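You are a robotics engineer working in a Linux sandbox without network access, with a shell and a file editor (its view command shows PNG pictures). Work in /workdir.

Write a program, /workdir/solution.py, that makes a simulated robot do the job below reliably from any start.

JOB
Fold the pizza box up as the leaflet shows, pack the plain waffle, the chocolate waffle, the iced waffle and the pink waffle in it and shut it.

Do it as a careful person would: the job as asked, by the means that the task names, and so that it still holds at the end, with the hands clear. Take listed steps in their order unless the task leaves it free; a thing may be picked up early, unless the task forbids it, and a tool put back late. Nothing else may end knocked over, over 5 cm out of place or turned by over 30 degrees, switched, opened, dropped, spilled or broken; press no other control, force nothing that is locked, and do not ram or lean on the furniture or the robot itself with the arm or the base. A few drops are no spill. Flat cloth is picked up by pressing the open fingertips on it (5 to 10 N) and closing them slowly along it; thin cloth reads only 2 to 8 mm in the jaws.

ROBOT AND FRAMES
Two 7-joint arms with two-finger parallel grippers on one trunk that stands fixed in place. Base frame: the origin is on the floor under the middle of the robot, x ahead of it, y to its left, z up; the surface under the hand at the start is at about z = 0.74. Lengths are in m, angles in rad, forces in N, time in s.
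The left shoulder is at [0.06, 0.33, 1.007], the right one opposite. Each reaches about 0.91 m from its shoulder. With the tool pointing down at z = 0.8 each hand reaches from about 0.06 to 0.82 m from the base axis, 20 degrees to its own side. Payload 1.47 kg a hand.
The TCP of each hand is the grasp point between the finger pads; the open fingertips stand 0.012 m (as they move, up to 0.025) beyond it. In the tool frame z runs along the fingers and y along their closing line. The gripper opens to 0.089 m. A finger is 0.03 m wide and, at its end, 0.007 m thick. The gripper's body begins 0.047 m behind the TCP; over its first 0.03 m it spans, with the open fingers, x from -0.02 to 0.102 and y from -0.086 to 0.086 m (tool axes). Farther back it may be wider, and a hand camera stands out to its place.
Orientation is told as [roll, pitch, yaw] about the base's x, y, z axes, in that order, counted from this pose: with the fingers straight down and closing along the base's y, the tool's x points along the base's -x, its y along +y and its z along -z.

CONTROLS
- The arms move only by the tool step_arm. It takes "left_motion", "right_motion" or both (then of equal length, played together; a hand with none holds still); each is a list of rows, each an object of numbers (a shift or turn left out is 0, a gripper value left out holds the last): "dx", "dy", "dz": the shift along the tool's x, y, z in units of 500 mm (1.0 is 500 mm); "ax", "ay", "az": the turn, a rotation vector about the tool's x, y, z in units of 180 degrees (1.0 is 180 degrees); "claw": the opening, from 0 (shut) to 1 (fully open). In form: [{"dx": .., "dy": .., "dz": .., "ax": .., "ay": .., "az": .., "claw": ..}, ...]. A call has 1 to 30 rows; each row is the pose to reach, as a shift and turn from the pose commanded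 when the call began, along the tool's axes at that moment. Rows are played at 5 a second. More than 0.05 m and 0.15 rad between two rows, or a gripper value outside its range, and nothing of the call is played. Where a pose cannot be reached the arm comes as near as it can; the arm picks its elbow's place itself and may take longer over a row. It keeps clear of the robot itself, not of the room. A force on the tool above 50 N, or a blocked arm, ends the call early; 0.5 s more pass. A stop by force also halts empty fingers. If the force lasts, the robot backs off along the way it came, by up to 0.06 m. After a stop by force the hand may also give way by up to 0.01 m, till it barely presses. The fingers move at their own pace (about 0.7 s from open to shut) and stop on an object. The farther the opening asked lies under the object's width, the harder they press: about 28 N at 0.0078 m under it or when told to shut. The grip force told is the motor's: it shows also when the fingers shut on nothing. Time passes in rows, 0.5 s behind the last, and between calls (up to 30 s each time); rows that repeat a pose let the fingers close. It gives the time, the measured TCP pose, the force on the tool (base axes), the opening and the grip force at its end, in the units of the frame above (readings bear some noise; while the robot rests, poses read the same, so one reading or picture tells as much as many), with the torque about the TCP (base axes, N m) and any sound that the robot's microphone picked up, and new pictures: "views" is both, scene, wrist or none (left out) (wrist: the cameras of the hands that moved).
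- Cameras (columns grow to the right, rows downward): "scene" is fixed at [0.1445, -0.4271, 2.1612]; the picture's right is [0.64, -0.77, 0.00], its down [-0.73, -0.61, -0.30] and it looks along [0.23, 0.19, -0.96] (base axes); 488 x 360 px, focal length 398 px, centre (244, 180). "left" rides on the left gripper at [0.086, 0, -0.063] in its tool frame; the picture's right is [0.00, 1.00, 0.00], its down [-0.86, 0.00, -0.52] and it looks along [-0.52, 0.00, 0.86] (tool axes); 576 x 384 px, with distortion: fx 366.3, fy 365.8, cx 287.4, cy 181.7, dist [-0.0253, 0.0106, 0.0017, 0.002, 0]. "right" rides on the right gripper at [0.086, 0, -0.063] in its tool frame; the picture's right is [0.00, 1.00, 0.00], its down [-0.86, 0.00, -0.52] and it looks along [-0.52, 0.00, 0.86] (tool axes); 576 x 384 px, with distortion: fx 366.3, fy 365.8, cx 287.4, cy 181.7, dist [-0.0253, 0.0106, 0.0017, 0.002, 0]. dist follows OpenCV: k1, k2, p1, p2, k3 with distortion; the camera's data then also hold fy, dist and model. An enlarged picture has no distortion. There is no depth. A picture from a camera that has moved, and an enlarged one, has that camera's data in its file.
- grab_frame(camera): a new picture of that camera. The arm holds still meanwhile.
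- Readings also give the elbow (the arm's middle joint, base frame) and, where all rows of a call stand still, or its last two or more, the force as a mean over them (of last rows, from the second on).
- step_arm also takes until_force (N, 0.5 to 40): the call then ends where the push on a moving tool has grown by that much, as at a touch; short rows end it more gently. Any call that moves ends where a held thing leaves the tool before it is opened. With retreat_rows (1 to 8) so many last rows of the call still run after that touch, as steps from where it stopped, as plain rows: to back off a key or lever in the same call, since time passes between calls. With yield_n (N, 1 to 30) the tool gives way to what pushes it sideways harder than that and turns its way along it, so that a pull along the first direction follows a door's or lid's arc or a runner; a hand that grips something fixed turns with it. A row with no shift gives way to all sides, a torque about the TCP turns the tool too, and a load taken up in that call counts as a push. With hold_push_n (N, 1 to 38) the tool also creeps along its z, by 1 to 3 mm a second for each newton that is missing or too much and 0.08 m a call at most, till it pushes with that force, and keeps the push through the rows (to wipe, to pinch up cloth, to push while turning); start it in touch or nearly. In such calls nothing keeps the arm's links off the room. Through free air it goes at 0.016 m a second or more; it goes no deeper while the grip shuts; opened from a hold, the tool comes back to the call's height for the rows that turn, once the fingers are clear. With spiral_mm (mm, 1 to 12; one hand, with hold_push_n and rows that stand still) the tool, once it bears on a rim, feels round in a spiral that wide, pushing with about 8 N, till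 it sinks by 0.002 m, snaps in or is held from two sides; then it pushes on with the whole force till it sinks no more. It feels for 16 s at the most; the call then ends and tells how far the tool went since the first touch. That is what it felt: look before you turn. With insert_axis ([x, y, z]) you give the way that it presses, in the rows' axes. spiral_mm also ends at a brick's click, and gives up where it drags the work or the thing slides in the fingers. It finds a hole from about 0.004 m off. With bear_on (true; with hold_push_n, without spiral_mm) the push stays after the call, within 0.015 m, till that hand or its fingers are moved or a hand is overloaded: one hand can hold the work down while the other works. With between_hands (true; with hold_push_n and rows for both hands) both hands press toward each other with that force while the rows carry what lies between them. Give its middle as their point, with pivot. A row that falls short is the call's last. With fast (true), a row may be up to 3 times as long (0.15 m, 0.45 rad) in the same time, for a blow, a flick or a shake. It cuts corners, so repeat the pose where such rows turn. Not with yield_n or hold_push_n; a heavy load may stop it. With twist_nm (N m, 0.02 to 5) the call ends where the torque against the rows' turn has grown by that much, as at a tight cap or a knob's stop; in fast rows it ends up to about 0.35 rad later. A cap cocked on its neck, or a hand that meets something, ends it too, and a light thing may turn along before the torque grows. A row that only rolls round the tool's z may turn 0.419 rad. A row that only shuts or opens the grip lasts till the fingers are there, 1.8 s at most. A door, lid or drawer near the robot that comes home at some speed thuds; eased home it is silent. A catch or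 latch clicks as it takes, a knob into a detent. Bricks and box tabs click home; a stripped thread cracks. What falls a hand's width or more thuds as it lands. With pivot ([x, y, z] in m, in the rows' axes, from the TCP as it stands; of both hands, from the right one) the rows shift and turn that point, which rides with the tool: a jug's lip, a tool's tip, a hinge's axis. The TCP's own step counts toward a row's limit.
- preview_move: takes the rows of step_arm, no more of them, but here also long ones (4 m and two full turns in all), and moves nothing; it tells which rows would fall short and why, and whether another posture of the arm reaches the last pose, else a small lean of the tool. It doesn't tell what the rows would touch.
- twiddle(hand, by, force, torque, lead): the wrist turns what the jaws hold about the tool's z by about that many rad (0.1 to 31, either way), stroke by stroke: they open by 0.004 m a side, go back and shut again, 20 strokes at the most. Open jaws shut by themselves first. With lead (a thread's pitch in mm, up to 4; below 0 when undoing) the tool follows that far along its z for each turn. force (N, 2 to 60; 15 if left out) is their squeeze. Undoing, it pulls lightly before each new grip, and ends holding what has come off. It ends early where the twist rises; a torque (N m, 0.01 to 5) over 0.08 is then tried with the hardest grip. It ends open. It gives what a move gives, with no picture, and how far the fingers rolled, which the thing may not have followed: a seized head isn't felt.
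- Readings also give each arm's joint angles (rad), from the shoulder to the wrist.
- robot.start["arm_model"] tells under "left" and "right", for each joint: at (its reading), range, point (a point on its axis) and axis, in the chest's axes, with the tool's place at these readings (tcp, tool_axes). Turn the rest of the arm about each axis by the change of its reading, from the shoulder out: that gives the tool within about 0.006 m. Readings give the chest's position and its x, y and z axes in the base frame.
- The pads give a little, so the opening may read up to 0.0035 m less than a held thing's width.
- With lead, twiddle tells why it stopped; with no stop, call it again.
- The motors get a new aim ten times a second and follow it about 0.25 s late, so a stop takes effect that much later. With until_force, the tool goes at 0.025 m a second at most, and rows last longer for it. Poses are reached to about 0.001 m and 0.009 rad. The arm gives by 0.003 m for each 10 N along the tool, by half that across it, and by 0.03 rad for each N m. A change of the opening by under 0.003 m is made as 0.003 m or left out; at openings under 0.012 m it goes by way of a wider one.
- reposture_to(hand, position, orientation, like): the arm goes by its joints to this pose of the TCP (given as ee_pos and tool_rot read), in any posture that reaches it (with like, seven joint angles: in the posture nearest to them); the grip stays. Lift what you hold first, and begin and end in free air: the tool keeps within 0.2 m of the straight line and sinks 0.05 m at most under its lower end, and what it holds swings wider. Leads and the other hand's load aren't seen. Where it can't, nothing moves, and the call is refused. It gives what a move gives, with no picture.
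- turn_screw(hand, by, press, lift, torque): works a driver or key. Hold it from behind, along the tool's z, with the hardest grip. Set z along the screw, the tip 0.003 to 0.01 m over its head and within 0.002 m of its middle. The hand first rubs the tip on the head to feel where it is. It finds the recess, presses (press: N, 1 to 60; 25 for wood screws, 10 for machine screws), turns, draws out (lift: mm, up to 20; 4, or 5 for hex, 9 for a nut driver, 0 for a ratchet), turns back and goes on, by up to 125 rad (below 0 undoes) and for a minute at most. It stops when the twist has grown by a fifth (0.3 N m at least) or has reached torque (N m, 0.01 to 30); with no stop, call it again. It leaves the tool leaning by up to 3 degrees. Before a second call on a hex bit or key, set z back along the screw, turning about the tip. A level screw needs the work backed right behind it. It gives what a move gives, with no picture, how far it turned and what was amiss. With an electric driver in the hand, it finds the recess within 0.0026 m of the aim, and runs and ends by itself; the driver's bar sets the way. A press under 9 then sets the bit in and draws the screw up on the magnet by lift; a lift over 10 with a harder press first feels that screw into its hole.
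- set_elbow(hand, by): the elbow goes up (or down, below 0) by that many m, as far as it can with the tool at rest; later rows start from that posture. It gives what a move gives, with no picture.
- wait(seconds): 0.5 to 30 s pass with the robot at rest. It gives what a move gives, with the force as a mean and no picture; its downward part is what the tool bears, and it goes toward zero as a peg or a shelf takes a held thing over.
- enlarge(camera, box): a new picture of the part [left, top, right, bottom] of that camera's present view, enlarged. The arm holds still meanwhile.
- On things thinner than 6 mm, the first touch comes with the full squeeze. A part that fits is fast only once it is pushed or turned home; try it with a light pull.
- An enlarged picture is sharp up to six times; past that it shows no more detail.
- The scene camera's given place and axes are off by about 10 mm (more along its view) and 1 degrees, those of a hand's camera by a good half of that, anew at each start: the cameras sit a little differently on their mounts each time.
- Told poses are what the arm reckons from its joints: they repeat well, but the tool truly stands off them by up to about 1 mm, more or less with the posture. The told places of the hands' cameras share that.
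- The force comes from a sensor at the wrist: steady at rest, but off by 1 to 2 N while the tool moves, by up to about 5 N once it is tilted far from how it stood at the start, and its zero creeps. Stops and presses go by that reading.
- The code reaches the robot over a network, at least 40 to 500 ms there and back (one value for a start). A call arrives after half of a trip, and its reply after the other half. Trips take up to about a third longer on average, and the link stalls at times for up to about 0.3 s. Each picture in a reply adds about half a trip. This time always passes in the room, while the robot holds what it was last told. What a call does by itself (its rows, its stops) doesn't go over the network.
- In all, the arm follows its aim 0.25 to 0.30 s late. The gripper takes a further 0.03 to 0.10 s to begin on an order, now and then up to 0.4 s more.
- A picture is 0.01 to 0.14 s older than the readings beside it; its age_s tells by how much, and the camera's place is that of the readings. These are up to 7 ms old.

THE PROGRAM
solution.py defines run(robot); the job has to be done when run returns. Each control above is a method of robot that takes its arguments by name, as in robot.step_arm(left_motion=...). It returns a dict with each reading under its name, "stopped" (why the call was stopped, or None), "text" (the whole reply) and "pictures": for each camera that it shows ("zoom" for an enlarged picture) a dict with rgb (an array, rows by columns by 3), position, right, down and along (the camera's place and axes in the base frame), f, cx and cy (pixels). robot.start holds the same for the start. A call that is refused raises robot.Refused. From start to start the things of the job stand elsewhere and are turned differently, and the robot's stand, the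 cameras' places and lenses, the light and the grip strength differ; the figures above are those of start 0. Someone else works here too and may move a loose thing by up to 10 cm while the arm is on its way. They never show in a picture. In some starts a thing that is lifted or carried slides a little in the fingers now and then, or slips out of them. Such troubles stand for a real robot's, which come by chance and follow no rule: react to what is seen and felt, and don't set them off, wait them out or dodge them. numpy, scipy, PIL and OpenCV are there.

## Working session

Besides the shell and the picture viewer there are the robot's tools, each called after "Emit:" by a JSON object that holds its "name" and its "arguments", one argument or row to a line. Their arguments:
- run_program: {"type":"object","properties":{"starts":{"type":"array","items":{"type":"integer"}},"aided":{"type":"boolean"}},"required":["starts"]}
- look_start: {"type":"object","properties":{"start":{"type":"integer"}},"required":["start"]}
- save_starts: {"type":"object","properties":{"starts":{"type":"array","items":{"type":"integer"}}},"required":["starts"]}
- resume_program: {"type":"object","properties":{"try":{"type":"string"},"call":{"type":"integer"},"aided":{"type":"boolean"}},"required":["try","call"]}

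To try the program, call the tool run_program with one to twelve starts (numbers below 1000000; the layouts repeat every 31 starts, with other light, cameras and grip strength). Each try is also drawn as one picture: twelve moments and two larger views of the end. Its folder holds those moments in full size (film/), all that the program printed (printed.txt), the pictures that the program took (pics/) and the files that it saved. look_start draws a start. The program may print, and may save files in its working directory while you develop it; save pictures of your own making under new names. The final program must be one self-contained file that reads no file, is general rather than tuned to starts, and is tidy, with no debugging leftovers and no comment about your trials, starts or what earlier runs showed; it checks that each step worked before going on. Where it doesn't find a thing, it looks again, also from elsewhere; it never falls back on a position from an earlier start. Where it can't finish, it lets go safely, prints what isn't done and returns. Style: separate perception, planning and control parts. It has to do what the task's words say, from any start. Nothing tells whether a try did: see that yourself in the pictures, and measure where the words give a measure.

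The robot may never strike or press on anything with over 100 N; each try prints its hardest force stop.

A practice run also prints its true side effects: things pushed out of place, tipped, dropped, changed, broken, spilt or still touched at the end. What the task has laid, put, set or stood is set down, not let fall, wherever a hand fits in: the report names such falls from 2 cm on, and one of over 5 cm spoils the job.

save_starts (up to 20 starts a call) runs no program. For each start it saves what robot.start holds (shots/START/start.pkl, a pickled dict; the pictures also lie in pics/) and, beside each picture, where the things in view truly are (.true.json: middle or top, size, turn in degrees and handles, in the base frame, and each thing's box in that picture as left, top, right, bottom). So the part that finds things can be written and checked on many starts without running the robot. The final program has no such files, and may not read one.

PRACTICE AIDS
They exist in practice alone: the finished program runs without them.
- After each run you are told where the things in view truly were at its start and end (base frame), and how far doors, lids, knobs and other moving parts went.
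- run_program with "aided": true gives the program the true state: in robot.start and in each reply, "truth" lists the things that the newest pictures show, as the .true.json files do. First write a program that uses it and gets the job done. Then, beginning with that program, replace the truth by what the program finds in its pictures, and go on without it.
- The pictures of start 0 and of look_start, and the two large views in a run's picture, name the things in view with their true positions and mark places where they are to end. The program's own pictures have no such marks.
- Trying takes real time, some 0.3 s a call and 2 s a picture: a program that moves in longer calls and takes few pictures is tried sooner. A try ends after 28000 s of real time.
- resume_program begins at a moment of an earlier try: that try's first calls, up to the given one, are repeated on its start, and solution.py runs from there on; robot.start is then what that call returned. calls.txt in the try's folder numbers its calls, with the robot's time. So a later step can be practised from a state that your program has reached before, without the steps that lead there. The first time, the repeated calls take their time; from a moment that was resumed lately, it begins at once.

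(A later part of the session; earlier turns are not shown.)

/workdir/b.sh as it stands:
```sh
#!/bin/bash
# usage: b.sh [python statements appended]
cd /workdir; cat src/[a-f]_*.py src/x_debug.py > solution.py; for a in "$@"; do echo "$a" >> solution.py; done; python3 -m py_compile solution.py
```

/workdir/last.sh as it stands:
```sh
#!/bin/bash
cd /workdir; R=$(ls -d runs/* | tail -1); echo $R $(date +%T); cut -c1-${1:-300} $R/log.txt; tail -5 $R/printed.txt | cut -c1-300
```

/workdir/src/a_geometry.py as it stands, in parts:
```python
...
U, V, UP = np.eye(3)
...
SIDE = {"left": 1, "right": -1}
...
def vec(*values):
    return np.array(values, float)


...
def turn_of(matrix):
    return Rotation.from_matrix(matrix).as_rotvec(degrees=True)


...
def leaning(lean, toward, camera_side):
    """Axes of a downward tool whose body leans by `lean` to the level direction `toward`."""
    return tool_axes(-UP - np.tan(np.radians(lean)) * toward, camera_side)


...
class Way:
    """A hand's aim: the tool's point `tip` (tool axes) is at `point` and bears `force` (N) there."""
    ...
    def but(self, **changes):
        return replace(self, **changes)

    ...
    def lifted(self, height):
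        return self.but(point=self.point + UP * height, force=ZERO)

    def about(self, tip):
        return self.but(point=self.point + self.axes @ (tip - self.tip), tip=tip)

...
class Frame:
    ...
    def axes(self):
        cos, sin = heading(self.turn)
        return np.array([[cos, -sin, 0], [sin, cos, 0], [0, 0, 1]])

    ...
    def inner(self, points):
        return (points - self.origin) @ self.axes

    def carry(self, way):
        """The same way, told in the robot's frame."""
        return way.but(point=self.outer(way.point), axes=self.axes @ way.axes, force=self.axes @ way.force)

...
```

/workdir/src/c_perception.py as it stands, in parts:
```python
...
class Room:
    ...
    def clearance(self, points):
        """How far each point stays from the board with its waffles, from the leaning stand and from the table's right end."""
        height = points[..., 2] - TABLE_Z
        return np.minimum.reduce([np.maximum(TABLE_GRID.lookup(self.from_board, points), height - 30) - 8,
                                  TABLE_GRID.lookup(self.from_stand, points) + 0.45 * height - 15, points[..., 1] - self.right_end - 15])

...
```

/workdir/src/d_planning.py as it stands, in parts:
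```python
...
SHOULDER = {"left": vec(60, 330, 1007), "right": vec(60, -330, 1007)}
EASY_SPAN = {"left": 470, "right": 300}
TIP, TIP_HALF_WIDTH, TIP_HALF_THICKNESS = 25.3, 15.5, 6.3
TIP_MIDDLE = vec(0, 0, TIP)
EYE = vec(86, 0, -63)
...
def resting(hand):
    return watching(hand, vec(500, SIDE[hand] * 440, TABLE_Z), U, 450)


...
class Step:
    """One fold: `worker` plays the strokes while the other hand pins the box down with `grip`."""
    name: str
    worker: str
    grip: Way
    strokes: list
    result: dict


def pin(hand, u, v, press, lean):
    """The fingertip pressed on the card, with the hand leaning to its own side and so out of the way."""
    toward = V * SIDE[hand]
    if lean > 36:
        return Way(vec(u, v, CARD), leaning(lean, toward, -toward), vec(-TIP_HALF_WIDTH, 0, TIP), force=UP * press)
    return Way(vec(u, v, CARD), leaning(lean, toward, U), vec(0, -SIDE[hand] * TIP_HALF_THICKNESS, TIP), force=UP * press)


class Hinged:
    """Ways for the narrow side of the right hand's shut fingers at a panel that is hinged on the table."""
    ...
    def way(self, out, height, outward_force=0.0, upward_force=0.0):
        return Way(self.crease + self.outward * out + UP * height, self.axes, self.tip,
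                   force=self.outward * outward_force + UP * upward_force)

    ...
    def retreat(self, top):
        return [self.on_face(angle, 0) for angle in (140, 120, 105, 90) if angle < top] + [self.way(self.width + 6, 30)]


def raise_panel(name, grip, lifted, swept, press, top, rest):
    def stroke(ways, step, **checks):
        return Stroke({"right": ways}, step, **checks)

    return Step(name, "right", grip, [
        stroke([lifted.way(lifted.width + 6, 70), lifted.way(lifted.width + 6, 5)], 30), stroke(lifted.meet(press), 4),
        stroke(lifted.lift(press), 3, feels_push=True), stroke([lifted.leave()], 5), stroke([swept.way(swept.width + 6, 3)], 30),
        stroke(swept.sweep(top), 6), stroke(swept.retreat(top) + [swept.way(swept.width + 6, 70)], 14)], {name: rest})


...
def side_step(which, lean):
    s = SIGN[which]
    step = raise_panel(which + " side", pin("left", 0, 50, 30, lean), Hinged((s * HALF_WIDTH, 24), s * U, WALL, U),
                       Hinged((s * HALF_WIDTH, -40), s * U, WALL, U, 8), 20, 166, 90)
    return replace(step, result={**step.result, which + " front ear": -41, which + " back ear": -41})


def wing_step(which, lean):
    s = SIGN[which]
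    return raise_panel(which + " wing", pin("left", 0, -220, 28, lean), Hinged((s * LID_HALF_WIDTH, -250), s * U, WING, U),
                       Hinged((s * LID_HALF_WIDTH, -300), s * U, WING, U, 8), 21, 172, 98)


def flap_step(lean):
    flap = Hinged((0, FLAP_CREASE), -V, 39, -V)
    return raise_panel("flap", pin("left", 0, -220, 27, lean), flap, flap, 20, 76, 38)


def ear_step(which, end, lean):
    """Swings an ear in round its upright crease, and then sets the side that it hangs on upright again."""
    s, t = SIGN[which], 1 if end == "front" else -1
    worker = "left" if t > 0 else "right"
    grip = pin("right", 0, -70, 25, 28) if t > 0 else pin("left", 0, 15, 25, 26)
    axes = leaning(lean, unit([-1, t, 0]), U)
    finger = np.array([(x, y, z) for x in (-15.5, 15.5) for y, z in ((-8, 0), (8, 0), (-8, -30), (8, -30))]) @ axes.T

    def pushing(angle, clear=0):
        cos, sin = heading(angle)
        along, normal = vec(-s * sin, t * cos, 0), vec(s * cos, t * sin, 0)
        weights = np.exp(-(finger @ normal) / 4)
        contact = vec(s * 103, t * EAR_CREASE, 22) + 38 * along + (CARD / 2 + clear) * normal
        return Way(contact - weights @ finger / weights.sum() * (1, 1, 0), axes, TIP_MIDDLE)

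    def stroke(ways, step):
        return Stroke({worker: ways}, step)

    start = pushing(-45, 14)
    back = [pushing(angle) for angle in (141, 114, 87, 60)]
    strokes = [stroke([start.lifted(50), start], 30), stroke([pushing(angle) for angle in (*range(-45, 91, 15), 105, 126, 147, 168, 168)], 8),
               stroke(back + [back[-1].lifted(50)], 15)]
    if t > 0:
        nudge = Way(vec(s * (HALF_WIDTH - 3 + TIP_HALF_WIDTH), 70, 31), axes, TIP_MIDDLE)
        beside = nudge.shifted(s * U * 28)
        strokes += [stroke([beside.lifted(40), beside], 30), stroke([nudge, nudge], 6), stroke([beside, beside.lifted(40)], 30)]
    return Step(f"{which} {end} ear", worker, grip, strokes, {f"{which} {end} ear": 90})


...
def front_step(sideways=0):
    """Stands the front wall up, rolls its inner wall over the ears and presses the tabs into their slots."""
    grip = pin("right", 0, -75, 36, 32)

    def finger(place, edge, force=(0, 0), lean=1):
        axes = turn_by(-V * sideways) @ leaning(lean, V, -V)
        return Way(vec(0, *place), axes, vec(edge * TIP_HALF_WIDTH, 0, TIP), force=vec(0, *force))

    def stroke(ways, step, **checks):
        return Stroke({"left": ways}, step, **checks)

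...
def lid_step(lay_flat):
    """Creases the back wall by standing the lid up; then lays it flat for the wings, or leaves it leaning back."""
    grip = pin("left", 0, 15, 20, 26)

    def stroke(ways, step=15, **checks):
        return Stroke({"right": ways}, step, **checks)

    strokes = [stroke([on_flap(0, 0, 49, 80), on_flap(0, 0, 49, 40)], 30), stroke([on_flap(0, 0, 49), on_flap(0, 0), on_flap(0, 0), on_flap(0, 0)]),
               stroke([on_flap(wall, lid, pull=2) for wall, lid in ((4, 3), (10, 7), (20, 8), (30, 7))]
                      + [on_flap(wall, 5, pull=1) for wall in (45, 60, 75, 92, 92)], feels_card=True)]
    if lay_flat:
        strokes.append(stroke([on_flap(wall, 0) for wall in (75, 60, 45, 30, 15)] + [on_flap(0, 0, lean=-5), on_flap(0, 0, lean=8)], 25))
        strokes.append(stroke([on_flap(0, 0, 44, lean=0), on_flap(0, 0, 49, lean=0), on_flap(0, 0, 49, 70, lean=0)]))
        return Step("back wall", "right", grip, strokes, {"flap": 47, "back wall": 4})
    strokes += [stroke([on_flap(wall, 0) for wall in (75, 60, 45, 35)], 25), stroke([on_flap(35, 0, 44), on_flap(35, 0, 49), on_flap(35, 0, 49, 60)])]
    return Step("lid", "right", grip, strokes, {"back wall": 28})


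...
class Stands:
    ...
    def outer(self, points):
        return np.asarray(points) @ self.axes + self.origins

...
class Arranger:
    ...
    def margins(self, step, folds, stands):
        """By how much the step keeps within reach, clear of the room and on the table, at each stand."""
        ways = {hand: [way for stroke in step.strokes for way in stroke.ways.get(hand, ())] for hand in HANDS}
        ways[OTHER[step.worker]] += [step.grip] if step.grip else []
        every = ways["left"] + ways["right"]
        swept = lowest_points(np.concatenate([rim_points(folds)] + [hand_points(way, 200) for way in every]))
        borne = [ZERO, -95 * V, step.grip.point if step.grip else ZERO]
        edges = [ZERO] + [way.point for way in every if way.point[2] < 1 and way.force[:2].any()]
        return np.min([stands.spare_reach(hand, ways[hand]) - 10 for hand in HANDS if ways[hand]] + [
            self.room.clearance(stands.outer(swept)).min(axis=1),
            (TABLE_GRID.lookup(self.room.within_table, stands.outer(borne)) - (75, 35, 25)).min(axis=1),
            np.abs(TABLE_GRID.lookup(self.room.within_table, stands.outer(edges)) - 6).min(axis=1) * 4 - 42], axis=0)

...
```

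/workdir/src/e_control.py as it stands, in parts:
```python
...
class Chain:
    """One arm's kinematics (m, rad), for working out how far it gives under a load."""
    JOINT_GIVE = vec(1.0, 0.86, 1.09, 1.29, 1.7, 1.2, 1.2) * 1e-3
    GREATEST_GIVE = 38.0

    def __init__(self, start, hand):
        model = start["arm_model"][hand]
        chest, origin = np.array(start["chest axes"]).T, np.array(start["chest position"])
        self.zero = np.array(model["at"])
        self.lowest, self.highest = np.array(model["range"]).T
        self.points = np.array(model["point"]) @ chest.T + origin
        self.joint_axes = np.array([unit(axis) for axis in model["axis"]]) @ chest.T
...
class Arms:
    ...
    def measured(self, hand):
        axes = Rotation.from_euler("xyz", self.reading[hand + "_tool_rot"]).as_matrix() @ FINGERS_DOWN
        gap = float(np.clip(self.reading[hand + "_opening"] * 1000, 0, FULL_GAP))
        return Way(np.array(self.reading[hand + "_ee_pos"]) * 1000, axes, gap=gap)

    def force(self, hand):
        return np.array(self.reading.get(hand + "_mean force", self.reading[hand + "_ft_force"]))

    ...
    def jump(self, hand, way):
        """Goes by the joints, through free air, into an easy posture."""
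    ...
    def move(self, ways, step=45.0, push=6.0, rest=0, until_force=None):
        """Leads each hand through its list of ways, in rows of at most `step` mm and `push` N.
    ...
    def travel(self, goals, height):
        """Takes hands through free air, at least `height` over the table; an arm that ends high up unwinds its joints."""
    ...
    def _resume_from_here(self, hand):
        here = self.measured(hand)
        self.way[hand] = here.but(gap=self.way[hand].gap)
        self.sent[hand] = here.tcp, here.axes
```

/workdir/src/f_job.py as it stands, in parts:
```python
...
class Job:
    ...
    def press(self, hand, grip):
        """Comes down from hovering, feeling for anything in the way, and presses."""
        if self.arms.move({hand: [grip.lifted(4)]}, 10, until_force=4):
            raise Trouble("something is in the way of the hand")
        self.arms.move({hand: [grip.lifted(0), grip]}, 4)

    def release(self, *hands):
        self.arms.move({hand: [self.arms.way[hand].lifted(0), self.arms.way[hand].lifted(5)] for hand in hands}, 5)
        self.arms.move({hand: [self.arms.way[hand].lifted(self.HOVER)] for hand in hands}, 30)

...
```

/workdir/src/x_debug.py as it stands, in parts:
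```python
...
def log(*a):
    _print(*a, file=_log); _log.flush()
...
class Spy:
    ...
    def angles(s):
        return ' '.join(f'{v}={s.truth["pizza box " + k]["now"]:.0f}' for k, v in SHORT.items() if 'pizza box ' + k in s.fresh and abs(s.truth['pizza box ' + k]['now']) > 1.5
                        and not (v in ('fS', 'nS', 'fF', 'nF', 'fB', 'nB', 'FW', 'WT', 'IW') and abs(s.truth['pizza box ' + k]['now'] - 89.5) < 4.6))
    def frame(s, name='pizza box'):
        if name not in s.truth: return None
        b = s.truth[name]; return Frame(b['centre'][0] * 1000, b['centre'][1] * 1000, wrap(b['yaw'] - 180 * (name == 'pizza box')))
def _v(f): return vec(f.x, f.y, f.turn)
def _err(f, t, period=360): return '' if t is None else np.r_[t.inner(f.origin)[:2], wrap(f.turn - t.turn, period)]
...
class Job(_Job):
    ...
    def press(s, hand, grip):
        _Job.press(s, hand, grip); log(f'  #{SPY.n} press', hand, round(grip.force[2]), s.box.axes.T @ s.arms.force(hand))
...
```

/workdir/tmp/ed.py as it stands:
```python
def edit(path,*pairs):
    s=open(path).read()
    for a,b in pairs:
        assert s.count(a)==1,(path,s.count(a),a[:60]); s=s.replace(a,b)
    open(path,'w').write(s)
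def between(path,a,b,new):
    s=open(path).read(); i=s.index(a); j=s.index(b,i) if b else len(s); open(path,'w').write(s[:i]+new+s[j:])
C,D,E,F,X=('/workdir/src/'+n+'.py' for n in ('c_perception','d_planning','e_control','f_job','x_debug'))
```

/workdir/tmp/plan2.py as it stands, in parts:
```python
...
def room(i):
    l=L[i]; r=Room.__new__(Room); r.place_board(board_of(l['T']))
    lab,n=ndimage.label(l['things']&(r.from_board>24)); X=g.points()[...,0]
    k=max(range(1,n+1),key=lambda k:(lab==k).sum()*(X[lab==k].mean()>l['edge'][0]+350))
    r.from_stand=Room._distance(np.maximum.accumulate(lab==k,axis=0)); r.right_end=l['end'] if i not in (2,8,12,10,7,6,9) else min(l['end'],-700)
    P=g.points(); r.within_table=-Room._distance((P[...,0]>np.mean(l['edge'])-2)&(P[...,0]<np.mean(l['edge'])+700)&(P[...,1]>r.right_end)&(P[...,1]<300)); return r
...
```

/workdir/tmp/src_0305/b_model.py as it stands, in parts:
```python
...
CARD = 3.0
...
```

Emit:
{"name": "run_program", "arguments": {
  "starts": [6],
  "aided": true
}}

```text
start 6: the program ran to its end; ended at 36 s after 17 calls; force stops 0; side effects: picnic is still touched; picture: runs/071_start6/film.png
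truly, at the start (base frame, m): pizza box middle [0.655, -0.243, 0.741], turned 177.0 degrees; plain waffle middle [0.582, 0.041, 0.757], turned -55.0 degrees; pizza box inside top [0.654, -0.245, 0.743], turned 177.0 degrees; chocolate waffle middle [0.535, 0.115, 0.757], turned -60.0 degrees; iced waffle middle [0.688, 0.107, 0.757], turned -62.0 degrees; pink waffle middle [0.641, 0.182, 0.757], turned -56.0 degrees; pizza box right front ear middle [0.537, -0.103, 0.741], turned to -0.0 degrees (shut 90.0, open 0.0); pizza box right side middle [0.529, -0.236, 0.741], turned to 0.0 degrees (shut 90.0, open 0.0); pizza box right back ear middle [0.522, -0.366, 0.741], turned to 0.0 degrees (shut 90.0, open 0.0); pizza box front wall middle [0.662, -0.112, 0.741], turned to -0.0 degrees (shut 90.0, open 0.0); waffle board middle [0.611, 0.111, 0.744], turned -58.0 degrees; pizza box wall top middle [0.664, -0.085, 0.741], turned to 0.0 degrees (shut 90.0, open 0.0); pizza box inner wall middle [0.665, -0.058, 0.741], turned to 0.0 degrees (shut 90.0, open 0.0); pizza box back wall middle [0.647, -0.373, 0.741], turned to -0.0 degrees (shut 90.0, open 0.0); pizza box right lid wing middle [0.524, -0.495, 0.741], turned to 0.0 degrees (shut 90.0, open 0.0); pizza box left front ear middle [0.788, -0.118, 0.741], turned to -0.0 degrees (shut 90.0, open 0.0)
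truly, at the end (base frame, m): pizza box middle [0.655, -0.243, 0.741], turned 177.0 degrees; plain waffle middle [0.582, 0.041, 0.757], turned -55.0 degrees; pizza box inside top [0.654, -0.245, 0.743], turned 177.0 degrees; chocolate waffle middle [0.535, 0.115, 0.757], turned -60.0 degrees; iced waffle middle [0.688, 0.107, 0.757], turned -62.0 degrees; pink waffle middle [0.641, 0.182, 0.757], turned -56.0 degrees; pizza box front wall middle [0.662, -0.113, 0.742], turned to 0.0 degrees (shut 90.0, open 0.0); pizza box wall top middle [0.664, -0.085, 0.742], turned to -0.0 degrees (shut 90.0, open 0.0); pizza box inner wall middle [0.665, -0.059, 0.742], turned to -0.0 degrees (shut 90.0, open 0.0); pizza box right side middle [0.529, -0.236, 0.742], turned to 0.0 degrees (shut 90.0, open 0.0); pizza box left side middle [0.78, -0.251, 0.742], turned to 0.0 degrees (shut 90.0, open 0.0); pizza box right front ear middle [0.537, -0.104, 0.742], turned to 0.0 degrees (shut 90.0, open 0.0); pizza box left front ear middle [0.788, -0.118, 0.742], turned to 0.0 degrees (shut 90.0, open 0.0); pizza box back wall middle [0.647, -0.374, 0.741], turned to -0.0 degrees (shut 90.0, open 0.0); pizza box right back ear middle [0.522, -0.366, 0.742], turned to 0.0 degrees (shut 90.0, open 0.0); pizza box left back ear middle [0.772, -0.381, 0.742], turned to 0.0 degrees (shut 90.0, open 0.0)
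truly, parts that move: pizza box right front ear turns from 90 (shut) to 0 (open) degrees: -0 at the start, -0 to -0 on the way, 0 at the end; pizza box right side turns from 90 (shut) to 0 (open) degrees: 0 at the start, 0 to 0 on the way, 0 at the end; pizza box right back ear turns from 90 (shut) to 0 (open) degrees: 0 at the start, 0 to 0 on the way, 0 at the end; pizza box front wall turns from 90 (shut) to 0 (open) degrees: -0 at the start, -0 to -0 on the way, 0 at the end; pizza box wall top turns from 90 (shut) to 0 (open) degrees: 0 at the start, 0 to 0 on the way, -0 at the end; pizza box inner wall turns from 90 (shut) to 0 (open) degrees: 0 at the start, 0 to 0 on the way, -0 at the end; pizza box back wall turns from 90 (shut) to 0 (open) degrees: -0 at the start, -0 to -0 on the way, -0 at the end; pizza box right lid wing turns from 90 (shut) to 0 (open) degrees: 0 at the start, 0 to 0 on the way, 0 at the end
```

```bash
cd /workdir; ./last.sh 250
```

```text
runs/071_start6 04:11:04
[ 655. -243.   -3.]
  #5 press left 27 [ 0.7  0.2 24.1]
50 36 0 press off [ -8.7   2.9 -26.4] 27.9 rot 0.037 F [ 0.7  0.2 24.1] None
  28 off [ -9.    2.9 -27.5] 29.1 rot 0.038 F [-0.7  1.1 25.9] None
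  29 off [ -9.4   3.2 -28.6] 30.2 rot 0.04 F [-1.7  3.3 28.7] None
  30 off [ -9.6   3.4 -29.7] 31.3 rot 0.038 F [-0.1  1.  28.4] None
  31 off [ -9.9   3.5 -30.7] 32.5 rot 0.039 F [-1.4  2.3 29.9] None
  32 off [-10.2   3.6 -31.8] 33.6 rot 0.04 F [-2.5  3.  31.2] None
  33 off [-10.5   3.7 -32.9] 34.8 rot 0.047 F [-0.4  1.1 31.3] None
   #12 note: stopped in row 2 (left hand): the arm was blocked (hand on something outside); the commanded pose is now the measured one
  TROUBLE a move fell short: stopped in row 2 (left hand): the arm was blocked (hand on something outside); the commanded pose is now the measured one
   #17 note: stopped in row 6 (left hand): the arm was blocked (hand on something outside); the commanded pose is now the measured one
Traceback (most recent call last):
  File "solution.py", line 1789, in run
    job.press('left', grip); report(f'{v} {lean} {lat} press')
    ~~~~~~~~~^^^^^^^^^^^^^^
  File "solution.py", line 1729, in press
    _Job.press(s, hand, grip); log(f'  #{SPY.n} press', hand, round(grip.force[2]), s.box.axes.T @ s.arms.force(hand))
    ~~~~~~~~~~^^^^^^^^^^^^^^^
  File "solution.py", line 1428, in press
    self.arms.move({hand: [grip.lifted(0), grip]}, 4)
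    ~~~~~~~~~~~~~~^^^^^^^^^^^^^^^^^^^^^^^^^^^^^^^^^^^
  File "solution.py", line 1274, in move
    rows = self._play(rows, until_force)
  File "solution.py", line 1324, in _play
    raise Trouble(f"a move fell short: {stopped or 'out of reach'}")
<run_path>.Trouble: a move fell short: stopped in row 6 (left hand): the arm was blocked (hand on something outside); the commanded pose is now the measured one
```

```bash
cd /workdir; cat > tmp/t_block.py <<'EOF'
def run(robot):
    global SPY
    SPY = Spy(robot); SPY.truth.update({t['name']: t for t in robot.start['truth']})
    job = Job(SPY); A = job.arms
    try:
        job.box = SPY.frame(); log(_v(job.box))
        for hand in ("right", "left"): A.jump(hand, resting(hand))
        def report(tag):
            r = A.reading; here = A.measured('left'); t, a = A.sent['left']
            log(tag, 'tip', job.box.inner(here.about(grip.tip).point), 'rot', np.round(turn_of(here.axes @ grip.axes.T), 1),
                'F', A.force('left'), A.force('right'), r['stopped'])
        Chain.GREATEST_GIVE = 36
        step = side_step('near', 36); grip = job.box.carry(pin('left', 0, 50, 20, 36))
        job.travel(left=grip.lifted(70), right=job.box.carry(step.strokes[0].ways['right'][0]))
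        job.press('left', grip); report('press')
        A.move({'left': [grip.but(force=grip.force + 5 * U)]}, 4); report('prebrace')
        ax = A.sent['left'][1]
        sh = ax.T @ (-U * 2) / 500
        r = SPY.step_arm(left_motion=[{}] * 6 + [dict(dx=sh[0], dy=sh[1], dz=sh[2])] * 4, hold_push_n=36, bear_on=True, insert_axis=(ax.T @ -UP).tolist()); A.reading = r; log(r['text'][:400]); report('bear')
        for k in (0, 1, 2, 3):
            A.move({'right': [job.box.carry(w) for w in step.strokes[k].ways['right']]}, step.strokes[k].step, push=3, rest=1); report(f'stroke {k}')
            SPY.grab_frame(camera='scene'); log(_err(SPY.frame(), job.box), SPY.angles())
        A.move({'right': [A.way['right'].lifted(70)]})
        A._resume_from_here('left'); A.move({'left': [A.way['left'].lifted(0)]}, 4, push=3); report('off');  A.move({'left': [A.way['left'].lifted(70)]}, 20); report('off')
    except Exception:
        log(_tb.format_exc()[-900:])
EOF
./b.sh "$(cat tmp/t_block.py)"
```

```text
(no output)
```

Emit:
{"name": "run_program", "arguments": {
  "starts": [6],
  "aided": true
}}

```text
start 6: the program ran to its end; ended at 39 s after 18 calls; force stops 0; side effects: none; picture: runs/072_start6/film.png
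truly, at the start (base frame, m): pizza box middle [0.655, -0.243, 0.741], turned 177.0 degrees; plain waffle middle [0.582, 0.041, 0.757], turned -55.0 degrees; pizza box inside top [0.654, -0.245, 0.743], turned 177.0 degrees; chocolate waffle middle [0.535, 0.115, 0.757], turned -60.0 degrees; iced waffle middle [0.688, 0.107, 0.757], turned -62.0 degrees; pink waffle middle [0.641, 0.182, 0.757], turned -56.0 degrees; pizza box right front ear middle [0.537, -0.103, 0.741], turned to -0.0 degrees (shut 90.0, open 0.0); pizza box right side middle [0.529, -0.236, 0.741], turned to 0.0 degrees (shut 90.0, open 0.0); pizza box right back ear middle [0.522, -0.366, 0.741], turned to 0.0 degrees (shut 90.0, open 0.0); pizza box front wall middle [0.662, -0.112, 0.741], turned to -0.0 degrees (shut 90.0, open 0.0); waffle board middle [0.611, 0.111, 0.744], turned -58.0 degrees; pizza box wall top middle [0.664, -0.085, 0.741], turned to 0.0 degrees (shut 90.0, open 0.0); pizza box inner wall middle [0.665, -0.058, 0.741], turned to 0.0 degrees (shut 90.0, open 0.0); pizza box back wall middle [0.647, -0.373, 0.741], turned to -0.0 degrees (shut 90.0, open 0.0); pizza box right lid wing middle [0.524, -0.495, 0.741], turned to 0.0 degrees (shut 90.0, open 0.0); pizza box left front ear middle [0.788, -0.118, 0.741], turned to -0.0 degrees (shut 90.0, open 0.0)
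truly, at the end (base frame, m): pizza box middle [0.661, -0.243, 0.741], turned 177.0 degrees; plain waffle middle [0.582, 0.041, 0.757], turned -55.0 degrees; pizza box inside top [0.661, -0.245, 0.743], turned 177.0 degrees; chocolate waffle middle [0.535, 0.115, 0.757], turned -60.0 degrees; iced waffle middle [0.688, 0.107, 0.757], turned -62.0 degrees; pink waffle middle [0.641, 0.182, 0.757], turned -56.0 degrees; pizza box front wall middle [0.668, -0.113, 0.742], turned to 0.0 degrees (shut 90.0, open 0.0); pizza box wall top middle [0.67, -0.085, 0.742], turned to -0.0 degrees (shut 90.0, open 0.0); pizza box right side middle [0.536, -0.236, 0.742], turned to 0.4 degrees (shut 90.0, open 0.0); pizza box inner wall middle [0.672, -0.059, 0.742], turned to -0.0 degrees (shut 90.0, open 0.0); pizza box right front ear middle [0.543, -0.104, 0.742], turned to 0.0 degrees (shut 90.0, open 0.0); pizza box left side middle [0.787, -0.251, 0.742], turned to 0.0 degrees (shut 90.0, open 0.0); pizza box left front ear middle [0.794, -0.118, 0.742], turned to 0.0 degrees (shut 90.0, open 0.0); pizza box right back ear middle [0.528, -0.366, 0.742], turned to 0.0 degrees (shut 90.0, open 0.0); pizza box back wall middle [0.654, -0.374, 0.741], turned to 0.0 degrees (shut 90.0, open 0.0); pizza box left back ear middle [0.779, -0.381, 0.742], turned to 0.0 degrees (shut 90.0, open 0.0)
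truly, parts that move: pizza box right front ear turns from 90 (shut) to 0 (open) degrees: -0 at the start, -0 to -0 on the way, 0 at the end; pizza box right side turns from 90 (shut) to 0 (open) degrees: 0 at the start, 0 to 0.4 on the way, 0.4 at the end; pizza box right back ear turns from 90 (shut) to 0 (open) degrees: 0 at the start, 0 to 0 on the way, 0 at the end; pizza box front wall turns from 90 (shut) to 0 (open) degrees: -0 at the start, -0 to -0 on the way, 0 at the end; pizza box wall top turns from 90 (shut) to 0 (open) degrees: 0 at the start, 0 to 0 on the way, -0 at the end; pizza box inner wall turns from 90 (shut) to 0 (open) degrees: 0 at the start, 0 to 0 on the way, -0 at the end; pizza box back wall turns from 90 (shut) to 0 (open) degrees: -0 at the start, -0 to -0 on the way, 0 at the end; pizza box right lid wing turns from 90 (shut) to 0 (open) degrees: 0 at the start, 0 to 0 on the way, 0 at the end
```

```bash
cd /workdir; ./last.sh 250
```

```text
runs/072_start6 04:13:33
[ 655. -243.   -3.]
  #5 press left 20 [-0.5  0.4 18.6]
press tip [-0.4 50.1 -0.3] rot [ 0.   0.1 -0.1] F [-0.5  0.4 18.6] [-0.4  0.1 -0.1] None
prebrace tip [-0.4 50.1 -0.3] rot [ 0.1  0.2 -0.1] F [ 4.5  0.2 17.6] [-0.4  0.1  0. ] None
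   #7 note: stopped in row 10 (left hand): the arm was blocked (hand on something outside); the commanded pose is now the measured one
time_s: 21.1
left_ee_pos: [0.6581, -0.1836, 0.7651]
left_tool_rot: [0.634, 0.0, 3.088]
left_ft_force: [-1.6, 1.0, 3.9]
left_mean force: [-2.78, 7.38, 34.81]
left_ft_torque: [-0.01, 0.02, -0.02]
left_opening: 0.0
left_grasp_force: 20.7
left_joint angles: [0.429, 1.323, 0.414, 0.747, 0.23, 0.824, 0.291]
left_elbow: [0.3201, 0.1871, 1.0321]
right_ee_pos: [0.4845, -0.2099, 0.8346]
right_tool_rot: [0.0
bear tip [-0.  49.6  1. ] rot [-0.3  0.  -0.1] F [-2.8  7.4 34.8] [-0.1  0.1 -0.1] stopped in row 10 (left hand): the arm was blocked (hand on something outside); the commanded pose is now the measured one
stroke 0 tip [ 0.3 49.5  0.9] rot [-0.3 -0.2 -0. ] F [-0.2  0.3  3.3] [ 0.3 -0.1 -0.1] None
[ 0.1 -1.   0. ] 
stroke 1 tip [ 1.5 50.4  1.1] rot [-0.3 -0.3  0.1] F [0.9 0.7 3.6] [ 0.  -0.1 -0.1] None
[6.  0.3 0. ] 
stroke 2 tip [ 1.5 50.4  1.1] rot [-0.3 -0.3 -0. ] F [0.8 0.6 3.6] [ 0.   0.1 -0.3] None
[6.  0.3 0. ] 
stroke 3 tip [ 1.2 50.4  1.1] rot [-0.3 -0.2 -0. ] F [0.6 0.5 4.1] [-0.2  0.   0.1] None
[6.  0.3 0. ] 
off tip [ 1.2 50.4  1.1] rot [-0.3 -0.2 -0. ] F [0.4 0.6 3.9] [-0.1  0.1 -0.1] None
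off tip [-0.1 50.1 68.3] rot [-0.1 -0.1 -0.1] F [ 0.2 -0.4 -0.2] [-0.1  0.1 -0.2] None
```

```bash
cd /workdir; for r in 063_start21 063_start9 064_start9 065_start9 066_start9; do echo "--- $r"; awk '/== 9 call|== 10 call/{p=1} /== 11/{p=0} p' runs/$r/log.txt | grep -v "fit " | cut -c1-130 | head -24; done; grep -n "def wing_step" -A5 runs/063_start21/solution.py | cut -c1-200
```

```text
--- 063_start21
== 9 call 179 t=426 fS=90 nS=90 fF=90 nF=90 fB=89 nB=89 FW=89 WT=86 IW=94 BW=6 LID=-2 FL=48
  #183 press left 27 [ 1.3 -3.1 22.8]
  play far wing form 1 margin [21.7]
    #187 [19. -0.  2.] [19.  0.  2.] [-13.  -3.  24.] [0.1 0.4 0.4] fS=90 nS=90 fF=90 nF=90 fB=89 nB=88 FW=89 WT=86 IW=94 BW=4 FL=
    #188 [19.  0.  8.] [ 0. -0.  0.] [-12.  -2.  24.] [0.1 0.4 0.4] fS=90 nS=90 fF=90 nF=90 fB=89 nB=88 FW=89 WT=86 IW=94 BW=4 fW=
    #192 [ 4. -0. 31.] [-9.  1. 28.] [ 1. -5. 22.] [0.1 0.4 0.4] fS=90 nS=90 fF=90 nF=90 fB=89 nB=88 FW=89 WT=86 IW=94 BW=4 fW=3 F
  took far wing False 30 | fS=90 nS=90 fF=90 nF=90 fB=89 nB=88 FW=89 WT=86 IW=94 BW=4 LID=-2 fW=3 FL=48
  #201 press left 27 [-1.2 -1.4 24.2]
  play far wing form 1 margin [21.4]
    #205 [19.  0.  2.] [20. -0.  2.] [-14.  -1.  26.] [-0.1  0.7  0.3] fS=90 nS=90 fF=90 nF=90 fB=89 nB=88 FW=89 WT=86 IW=94 BW=4 
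    #206 [19. -0.  8.] [16. -0.  8.] [-13.  -1.  25.] [-0.1  0.7  0.3] fS=90 nS=90 fF=90 nF=90 fB=89 nB=88 FW=89 WT=86 IW=94 BW=4 
    #210 [ 4.  0. 31.] [-5. -0. 32.] [-0. -4. 23.] [-0.1  0.7  0.3] fS=90 nS=90 fF=90 nF=90 fB=89 nB=88 FW=89 WT=86 IW=94 BW=4 fW=
  took far wing True 100 | fS=90 nS=90 fF=90 nF=90 fB=89 nB=88 FW=89 WT=86 IW=94 BW=4 LID=-2 fW=99 FL=48
== 10 call 215 t=518 fS=90 nS=90 fF=90 nF=90 fB=89 nB=88 FW=89 WT=86 IW=94 BW=4 LID=-2 fW=99 FL=48
  #219 press left 27 [-2.1  1.2 25.6]
  play near wing form 0 margin [0.]
    #223 [-19.  -0.   2.] [-19.  -1.   0.] [11.  1. 24.] [-0.2  1.2  0.6] fS=90 nS=90 fF=90 nF=90 fB=89 nB=88 FW=89 WT=86 IW=94 BW
    #224 [-19.  -0.   8.] [-15.   2.   9.] [11.  0. 24.] [-0.2  1.2  0.6] fS=90 nS=90 fF=90 nF=90 fB=89 nB=88 FW=89 WT=86 IW=94 BW
    #228 [-4. -0. 31.] [-6.  1. 28.] [ 1.  1. 24.] [-0.2  1.2  0.6] fS=90 nS=90 fF=90 nF=90 fB=89 nB=88 FW=89 WT=86 IW=94 BW=3 fW=
  took near wing True 100 | fS=90 nS=90 fF=90 nF=90 fB=89 nB=88 FW=89 WT=86 IW=94 BW=3 LID=-2 fW=99 nW=97 FL=48
--- 063_start9
== 9 call 198 t=423 fS=90 nS=90 fF=90 nF=90 fB=88 nB=88 FW=89 WT=86 IW=93 BW=7 LID=-2 FL=47
  #202 press left 27 [-1.  -0.3 23.3]
  play far wing form 0 margin [29.]
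    #206 [19.  0.  2.] [17. -1.  2.] [-13.  -2.  23.] [-0.1 -0.3 -0.3] fS=90 nS=90 fF=90 nF=90 fB=88 nB=88 FW=89 WT=86 IW=93 BW=4 
    #207 [19. -0.  8.] [-1. -0.  0.] [-12.  -3.  23.] [-0.1 -0.3 -0.3] fS=90 nS=90 fF=90 nF=90 fB=88 nB=88 FW=89 WT=86 IW=93 BW=4 
    #211 [ 4.  0. 31.] [-12.  -2.  27.] [ 1. -4. 21.] [-0.1 -0.3 -0.3] fS=90 nS=90 fF=90 nF=90 fB=88 nB=88 FW=89 WT=86 IW=93 BW=4 
  took far wing False 25 | fS=90 nS=90 fF=90 nF=90 fB=88 nB=88 FW=89 WT=86 IW=93 BW=4 LID=-2 fW=3 FL=47
  #222 press left 27 [-1.5 -1.2 23.4]
  play far wing form 0 margin [29.]
    #226 [19.  0.  2.] [19.  0.  1.] [-13.  -2.  23.] [-0.4 -0.3 -0.4] fS=90 nS=90 fF=90 nF=90 fB=88 nB=88 FW=89 WT=86 IW=93 BW=4 
    #227 [19.  0.  8.] [14. -1.  8.] [-10.  -3.  22.] [-0.4 -0.3 -0.4] fS=90 nS=90 fF=90 nF=90 fB=88 nB=88 FW=89 WT=86 IW=93 BW=4 
    #231 [ 4. -0. 31.] [-4. -2. 29.] [ 0. -4. 20.] [-0.4 -0.3 -0.4] fS=90 nS=90 fF=90 nF=90 fB=88 nB=88 FW=89 WT=86 IW=93 BW=4 fW=
  took far wing True 95 | fS=90 nS=90 fF=90 nF=90 fB=88 nB=88 FW=89 WT=86 IW=93 BW=4 LID=-2 fW=98 FL=47
== 10 call 236 t=507 fS=90 nS=90 fF=90 nF=90 fB=88 nB=88 FW=89 WT=86 IW=93 BW=4 LID=-2 fW=98 FL=47
  #240 press left 27 [-2.1  0.  22.4]
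  play near wing form 0 margin [29.]
    #244 [-19.   0.   2.] [-19.   1.   1.] [11. -1. 22.] [-0.6 -0.3 -0.2] fS=90 nS=90 fF=90 nF=90 fB=88 nB=88 FW=89 WT=86 IW=93 BW
    #245 [-19.  -0.   8.] [-1. -0.  0.] [10. -0. 23.] [-1.6 -0.3 -0.2] fS=90 nS=90 fF=90 nF=90 fB=88 nB=88 FW=89 WT=86 IW=93 BW=4 
    #249 [-4. -0. 31.] [-6. -1. 17.] [-2.  1. 24.] [-1.6 -0.3 -0.2] fS=90 nS=90 fF=90 nF=90 fB=88 nB=88 FW=89 WT=86 IW=93 BW=4 fW=
  took near wing False 30 | fS=90 nS=90 fF=90 nF=90 fB=88 nB=88 FW=89 WT=86 IW=93 BW=4 LID=-2 fW=98 FL=47
  #258 press left 27 [-0.  -2.  22.8]
  play near wing form 0 margin [29.]
    #262 [-19.  -0.   2.] [-18.  -1.   1.] [11. -1. 22.] [-0.4 -0.5 -0.3] fS=90 nS=90 fF=90 nF=90 fB=88 nB=88 FW=89 WT=86 IW=93 BW
    #263 [-19.  -0.   8.] [-1. -0. -0.] [ 9.  1. 23.] [-0.4 -0.5 -0.3] fS=90 nS=90 fF=90 nF=90 fB=88 nB=88 FW=89 WT=86 IW=93 BW=4 
--- 064_start9
--- 065_start9
--- 066_start9
734:def wing_step(which, lean):
735-    s = SIGN[which]
736-    return raise_panel(which + " wing", pin("left", 0, -220, 27, lean), Hinged((s * LID_HALF_WIDTH, -255), s * U, WING, U, 8),
737-                       Hinged((s * LID_HALF_WIDTH, -300), s * U, WING, U, 8), 19, 172, 95)
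738-
739-
```

```bash
cd /workdir; cat tmp/plan2.py | head -50; cat tmp/col2.py | head -40; cat tmp/lib.py
```

```text
exec(open('tmp/lib.py').read())
L=pickle.load(open('tmp/layouts.pkl','rb')); g=TABLE_GRID
def board_of(T):
    if 'waffle board' in T: b=T['waffle board']; return Frame(b['centre'][0]*1000,b['centre'][1]*1000,b['yaw'])
    c=np.mean([T[n+' waffle']['centre'] for n in WAFFLES],0); return Frame(c[0]*1000,c[1]*1000,T['plain waffle']['yaw']-3)
def room(i):
    l=L[i]; r=Room.__new__(Room); r.place_board(board_of(l['T']))
    lab,n=ndimage.label(l['things']&(r.from_board>24)); X=g.points()[...,0]
    k=max(range(1,n+1),key=lambda k:(lab==k).sum()*(X[lab==k].mean()>l['edge'][0]+350))
    r.from_stand=Room._distance(np.maximum.accumulate(lab==k,axis=0)); r.right_end=l['end'] if i not in (2,8,12,10,7,6,9) else min(l['end'],-700)
    P=g.points(); r.within_table=-Room._distance((P[...,0]>np.mean(l['edge'])-2)&(P[...,0]<np.mean(l['edge'])+700)&(P[...,1]>r.right_end)&(P[...,1]<300)); return r
for i in map(int,sys.argv[1:]):
    t0=time.time(); r=room(i); A=Arranger(r,[*FOLDING,PACKING,SHUTTING]); t=f'{time.time()-t0:.0f}s'; f=Frame(*L[i]['box'])
    for s in range(14):
        w=A.drag(s,f,A.folds[s],False)
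        if w:
            f=w[1][-1]; t+=f' ->({f.x:.0f},{f.y:.0f},{f.turn:.0f})'
        st=A.form(s,f); k=[x is st for x in A.stages[s]].index(True); m=A.margins(st,A.folds[s],Stands([f]))[0]; t+=f' {min(m,99):.0f}'+"'"*k
        if s==12: fp=f
    W={n:Waffle(Frame(w['centre'][0]*1000,w['centre'][1]*1000,w['yaw']),8) for n in WAFFLES for w in [L[i]['T'][n+' waffle']]}
    t0=time.time(); P=Packer(r,fp,W); pl=[P.plan(WAFFLES,k) for k in (0,90)]; t+=f' | {[round(float(p[0]),1) for p in pl]} {time.time()-t0:.0f}s'
    if min(p[0] for p in pl)>=20:
        for n in WAFFLES:
            try: c=P.relay(n); t+=f' {c.lean}{"L" if c.endwise else "W"}'
            except Trouble as e: t+=f' {e}'
    print(i,t,flush=True)
exec(open('tmp/lib.py').read())
def sdf(P,way):
    q=(P-way.tcp)@way.axes; B=hand_parts(way.gap); d=np.maximum(B[None,:,0]-q[:,None],q[:,None]-B[None,:,1])
    return (np.linalg.norm(d.clip(0),axis=2)+d.max(2).clip(None,0)).min()
folds={}
for forms in FOLDING+[SHUTTING]:
    t=''
    for st in forms:
        cur={OTHER[st.worker]:st.grip} if st.grip else {}; best=(1e9,)
        for i,s in enumerate(st.strokes):
            for k in range(max(map(len,s.ways.values()))):
                new={**cur,**{h:w[k] for h,w in s.ways.items()}}
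                if len(new)==2:
                    for sh in (.5,1):
                        a,b=[cur.get(h,new[h]).toward(new[h],sh) for h in HANDS]; best=min(best,(round(sdf(hand_points(a,14),b)),i,k))
                cur=new
        c=''
        if st.grip:
            P=np.concatenate([rim_points(f) for f in (folds,{**folds,**st.result})]); c=round(sdf(P[P[:,2]>10],st.grip)) if (P[:,2]>10).any() else ''
        t+=f' | {best} card {c}'
    print(st.name,t); folds={**folds,**st.result}
import pickle,glob,json,time,sys
for f in sorted(glob.glob('/workdir/src/[a-f]_*.py')): exec(compile(open(f).read(),f,'exec'))
np.set_printoptions(precision=2,suppress=True,linewidth=200)
def draw(view,s,scale=2,search=3):
    im=cv2.resize(view.rgb[:,:,::-1].astype('u1'),None,fx=scale,fy=scale,interpolation=cv2.INTER_CUBIC)
    for p in faces(s.folds): cv2.polylines(im,[np.round(((view.project(s.frame.outer(p))+.5)*scale-.5)*16).astype('i4')],True,(255,120,0),1,cv2.LINE_AA,4)
    r=Rim(view,s.frame,s.folds,search)
    for t in r.targets: cv2.circle(im,tuple(np.round((t+.5)*scale-.5).astype(int)),1,(0,255,0),-1)
    return im
def load_view(path,mounts):
    p=json.load(open(path+'.json')); p['rgb']=cv2.imread(path+'.png')[:,:,::-1]; return View(path.split('_')[-1],p,mounts)
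```

```bash
cd /workdir; cat > tmp/e1.py <<'EOF'
exec(open('tmp/ed.py').read())
edit(D,
('''    """The fingertip pressed on the card, with the hand leaning to its own side and so out of the way."""
    toward = V * SIDE[hand]
    if lean > 36:
        return Way(vec(u, v, CARD), leaning(lean, toward, -toward), vec(-TIP_HALF_WIDTH, 0, TIP), force=UP * press)
    return Way(vec(u, v, CARD), leaning''','''    """The fingertip pressed into the card, with the hand leaning to its own side and so out of the way."""
    toward = V * SIDE[hand]
    if lean > 36:
        return Way(vec(u, v, 0), leaning(lean, toward, -toward), vec(-TIP_HALF_WIDTH, 0, TIP), force=UP * press)
    return Way(vec(u, v, 0), leaning'''),
('''    strokes: list
    result: dict
''','''    strokes: list
    result: dict
    grip_reach: float = np.inf
'''),
('''    """One fold: `worker` plays the strokes while the other hand pins the box down with `grip`."""''',
 '''    """One fold: `worker` plays the strokes while the other hand pins the box down with `grip`, within `grip_reach` of its shoulder."""'''),
('''stroke(swept.retreat(top) + [swept.way(swept.width + 6, 70)], 14)], {name: rest})''',
 '''stroke(swept.retreat(top) + [swept.way(swept.width + 6, 70)], 14)], {name: rest},
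        BRACING_REACH if lifted.outward[0] < 0 else np.inf)'''),
('''EASY_SPAN = {"left": 470, "right": 300}
''','''EASY_SPAN = {"left": 470, "right": 300}
BRACING_REACH = 765.0
'''),
('pin("left", 0, 50, 30, lean)','pin("left", 0, 50, 28, lean)'),
('pin("left", 0, -220, 28, lean), Hinged((s * LID','pin("left", min(s * 25, 0), -220, 27, lean), Hinged((s * LID'),
('pin("left", 0, -220, 27, lean), flap','pin("left", 0, -220, 25, lean), flap'),
('pin("right", 0, -70, 25, 28) if t > 0 else pin("left", 0, 15, 25, 26)','pin("right", 0, -70, 22, 28) if t > 0 else pin("left", 0, 15, 22, 26)'),
('pin("right", 0, -75, 36, 32)','pin("right", 0, -75, 33, 32)'),
('pin("left", 0, 15, 20, 26)','pin("left", 0, 15, 18, 26)'),
('''            self.room.clearance(stands.outer(swept)).min(axis=1),
''','''            self.room.clearance(stands.outer(swept)).min(axis=1),
            (step.grip_reach - np.linalg.norm((stands.outer(borne)[:, 2] - SHOULDER["left"])[:, :2], axis=1)) / 2,
'''))
edit(E,('GREATEST_GIVE = 38.0','GREATEST_GIVE = 33.0'))
edit(F,('[grip.lifted(4)]}, 10','[grip.lifted(7)]}, 10'),('[grip.lifted(0), grip]}, 4)','[grip.lifted(2), grip]}, 4)'),
('self.arms.way[hand].lifted(0), self.arms.way[hand].lifted(5)]','self.arms.way[hand].lifted(1), self.arms.way[hand].lifted(7)]'))
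EOF
python3 tmp/e1.py; (python3 tmp/plan2.py $(seq 0 15) > tmp/p_a.txt & python3 tmp/plan2.py $(seq 16 30) > tmp/p_b.txt; wait); cat tmp/p_a.txt tmp/p_b.txt; python3 tmp/col2.py
```

```text
0 3s ->(505,-220,-25) 16 ->(441,-180,0) 25 24 18 22 ->(425,-60,21) 17 20 20 20 14 ->(409,-60,14) 16 20 20 20 | [5.5, 0.0] 0s
1 3s ->(509,-340,14) 3 ->(397,-300,28) 20 34 34 32 25 27 ->(365,-80,28) 37 37 16 ->(365,-80,7) 32 32 32 20 | [5.5, 0.0] 0s
2 3s 20 ->(481,-120,0) 16 45 22 20 18 43 25' 21 ->(529,-20,0) 21 ->(513,-80,-28) 23 17 47 19 | [5.5, 0.0] 0s
3 3s ->(517,-260,20) 19 23 29 17' ->(517,-220,21) 29 29 29 ->(501,-120,21) 12'' 12 ->(501,-120,0) -14 ->(501,-160,-14) 11' 13 13'' 6' | [5.5, 0.7] 0s
4 3s ->(537,-220,-15) 17 ->(457,-160,0) 20 49 18 26 ->(441,-60,14) 21 45 45 45 15 ->(425,-60,7) 20 29 29 19 | [5.5, 0.0] 0s
5 3s ->(557,-220,-5) 28 17 29 ->(557,-60,-7) 18' 29 29 29 28' 16 7 29 16 19 29' | [44.9, 42.8] 0s 38L 20W 20L 0W
6 3s ->(533,-280,-3) 15 28 28 ->(501,-260,35) 10 10 13 13 ->(501,-160,-7) 13''' 13 ->(533,-140,-14) -14 ->(501,-160,-14) 11' 13 13'' ->(517,-180,-28) 2' | [5.5, 0.7] 0s
7 3s 51 ->(489,-40,0) 20 45 45 26 45 45 45 45 3 35 45 45 45 | [5.5, 0.0] 0s
8 3s ->(561,-160,-7) 24 ->(449,-160,7) 28 28 24 20 ->(513,-40,0) 16 15 16 16 16 ->(433,-40,0) 16 16 16 16 | [5.5, 0.0] 0s
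9 3s 2 ->(513,-60,0) 7 29 22 29 29 29 28 29 10 29 29 29 22 | [84.2, 80.0] 0s 45L 20L 45L 20L
10 3s ->(517,-160,3) 29 29 29 29' 26 29 29 ->(517,-40,0) 29 29 17 29 29 29 10 | [5.5, 0.0] 0s
11 3s 17 ->(505,-160,14) 44 61 15 42 57 55 ->(473,-40,14) 29 29 14 16 29 29 19 | [5.5, 0.0] 0s
12 3s 19 ->(469,-140,0) 29 29 20 26 ->(469,0,14) 29 29 29 29 29 13' 29 29 17 | [5.5, 0.0] 0s
13 3s 14 ->(517,-140,14) 29 29 16 29 29 29 ->(517,-40,0) 29 29 17 29 29 29 29 | [44.2, 40.0] 0s 30L 0W 20L 0W
14 3s 20 ->(501,-220,28) 32 35 21 35 61 43 ->(485,-100,0) 15 16 ->(517,-100,-7) -1 17 17 17 ->(453,-120,0) 12 | [5.5, 0.0] 0s
15 3s ->(517,-200,4) 24 29 29 13' 26 29 29 ->(517,-40,0) 24 24 17 24 24 24 ->(517,-20,-21) -4 | [5.5, 0.0] 0s
16 3s 60 ->(469,-40,14) 15 24 24 29 29 29 29 29 15 29 29 29 29 | [5.5, 1.3] 0s
17 3s ->(301,-40,-21) 8 8 ->(365,-140,-7) 17 16 16 ->(349,60,28) 17 12 17 17 12 ->(349,60,0) 33 29 33 25 | [5.5, 0.0] 0s
18 3s ->(605,-200,-14) 14 ->(509,-220,14) 29 29 29' 22 29 29 ->(493,-80,0) 6 6 4 6 ->(509,-120,-28) 25 21 10 | [5.5, 0.0] 0s
19 3s ->(537,-240,-13) 21 20 21 ->(521,-220,14) 16' 24 29 29 ->(505,-40,7) 13 13 12 13 13 13 13 | [5.8, 3.0] 0s
20 3s ->(525,-240,2) 24 ->(445,-200,7) 20 51 20 61 ->(445,-40,14) 19 19 19 19 19 ->(429,-40,7) 23 23 23 23 | [5.5, 0.7] 0s
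21 3s 38 37 65 63' 26 41 65 ->(533,-20,0) 44 20 20 62 20 61 10 | [5.5, 0.0] 0s
22 3s 1 ->(469,-40,14) 26 29 29 29 29 29 29 29 15 4' 29 29 29 | [5.5, 0.0] 0s
23 3s 16 12 41 41 24 45 19 ->(437,-60,14) 40 40 13 28 40 40 10 | [5.5, 0.0] 0s
24 3s 12 ->(437,-20,14) 28 28 28 22 37 45 45 45 15 16' 45 45 35 | [5.5, 0.0] 0s
25 3s 9 ->(525,-140,21) 20 29 28 28 29 29 ->(525,-40,0) 29 29 14 29 29 29 10 | [5.5, 0.0] 0s
26 3s ->(553,-240,16) 10 ->(489,-260,21) 20 41 37' 15 45 31 ->(489,-120,-14) 16 16 ->(553,-120,-14) -6 ->(521,-160,-28) 12' 26 19''' 14' | [5.6, 1.3] 0s
27 3s ->(505,-280,7) 5 ->(393,-300,28) 20 37 37 34 21 27 ->(345,-120,35) 13 13 6 ->(489,-200,-21) 1'' 33 ->(441,-160,-21) 24 10 | [5.5, 0.0] 0s
28 3s ->(597,-220,0) 16 ->(533,-180,28) 16 26 19 26 41 15 ->(501,-80,0) 13 13 5 13 13 13 13 | [5.5, 1.3] 0s
29 3s 10 ->(521,-160,21) 15 25 20 29 29 29 ->(537,-80,-7) 28' 31 4 30 31 21 19' | [5.7, 5.7] 0s
30 3s ->(517,-200,1) 22 ->(469,-200,21) 16 30 30 30 30 19 ->(421,-100,14) 29 29 2 12' 29 29 29 | [5.5, 0.2] 0s
near side  | (18, 1, 2) card 57 | (13, 2, 4) card 59
far side  | (16, 2, 3) card 17 | (9, 2, 5) card 22
near front ear  | (70, 1, 13) card 26 | (81, 1, 13) card 26
far front ear  | (70, 1, 13) card 26 | (76, 1, 13) card 26
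front wall  | (4, 8, 3) card 26
near back ear  | (12, 1, 13) card 7
far back ear  | (12, 1, 13) card 7
flap  | (98, 5, 4) card 42 | (108, 5, 4) card 28 | (84, 5, 4) card 28 | (102, 5, 4) card 15
back wall  | (33, 2, 7) card 7
near wing  | (7, 1, 0) card 20 | (-6, 2, 5) card 14 | (5, 2, 5) card 4
far wing  | (11, 2, 2) card 26 | (29, 5, 12) card 28 | (42, 5, 12) card 15
lid  | (33, 2, 7) card 7
shut  | (44, 5, 1) card  | (42, 5, 1) card 
```

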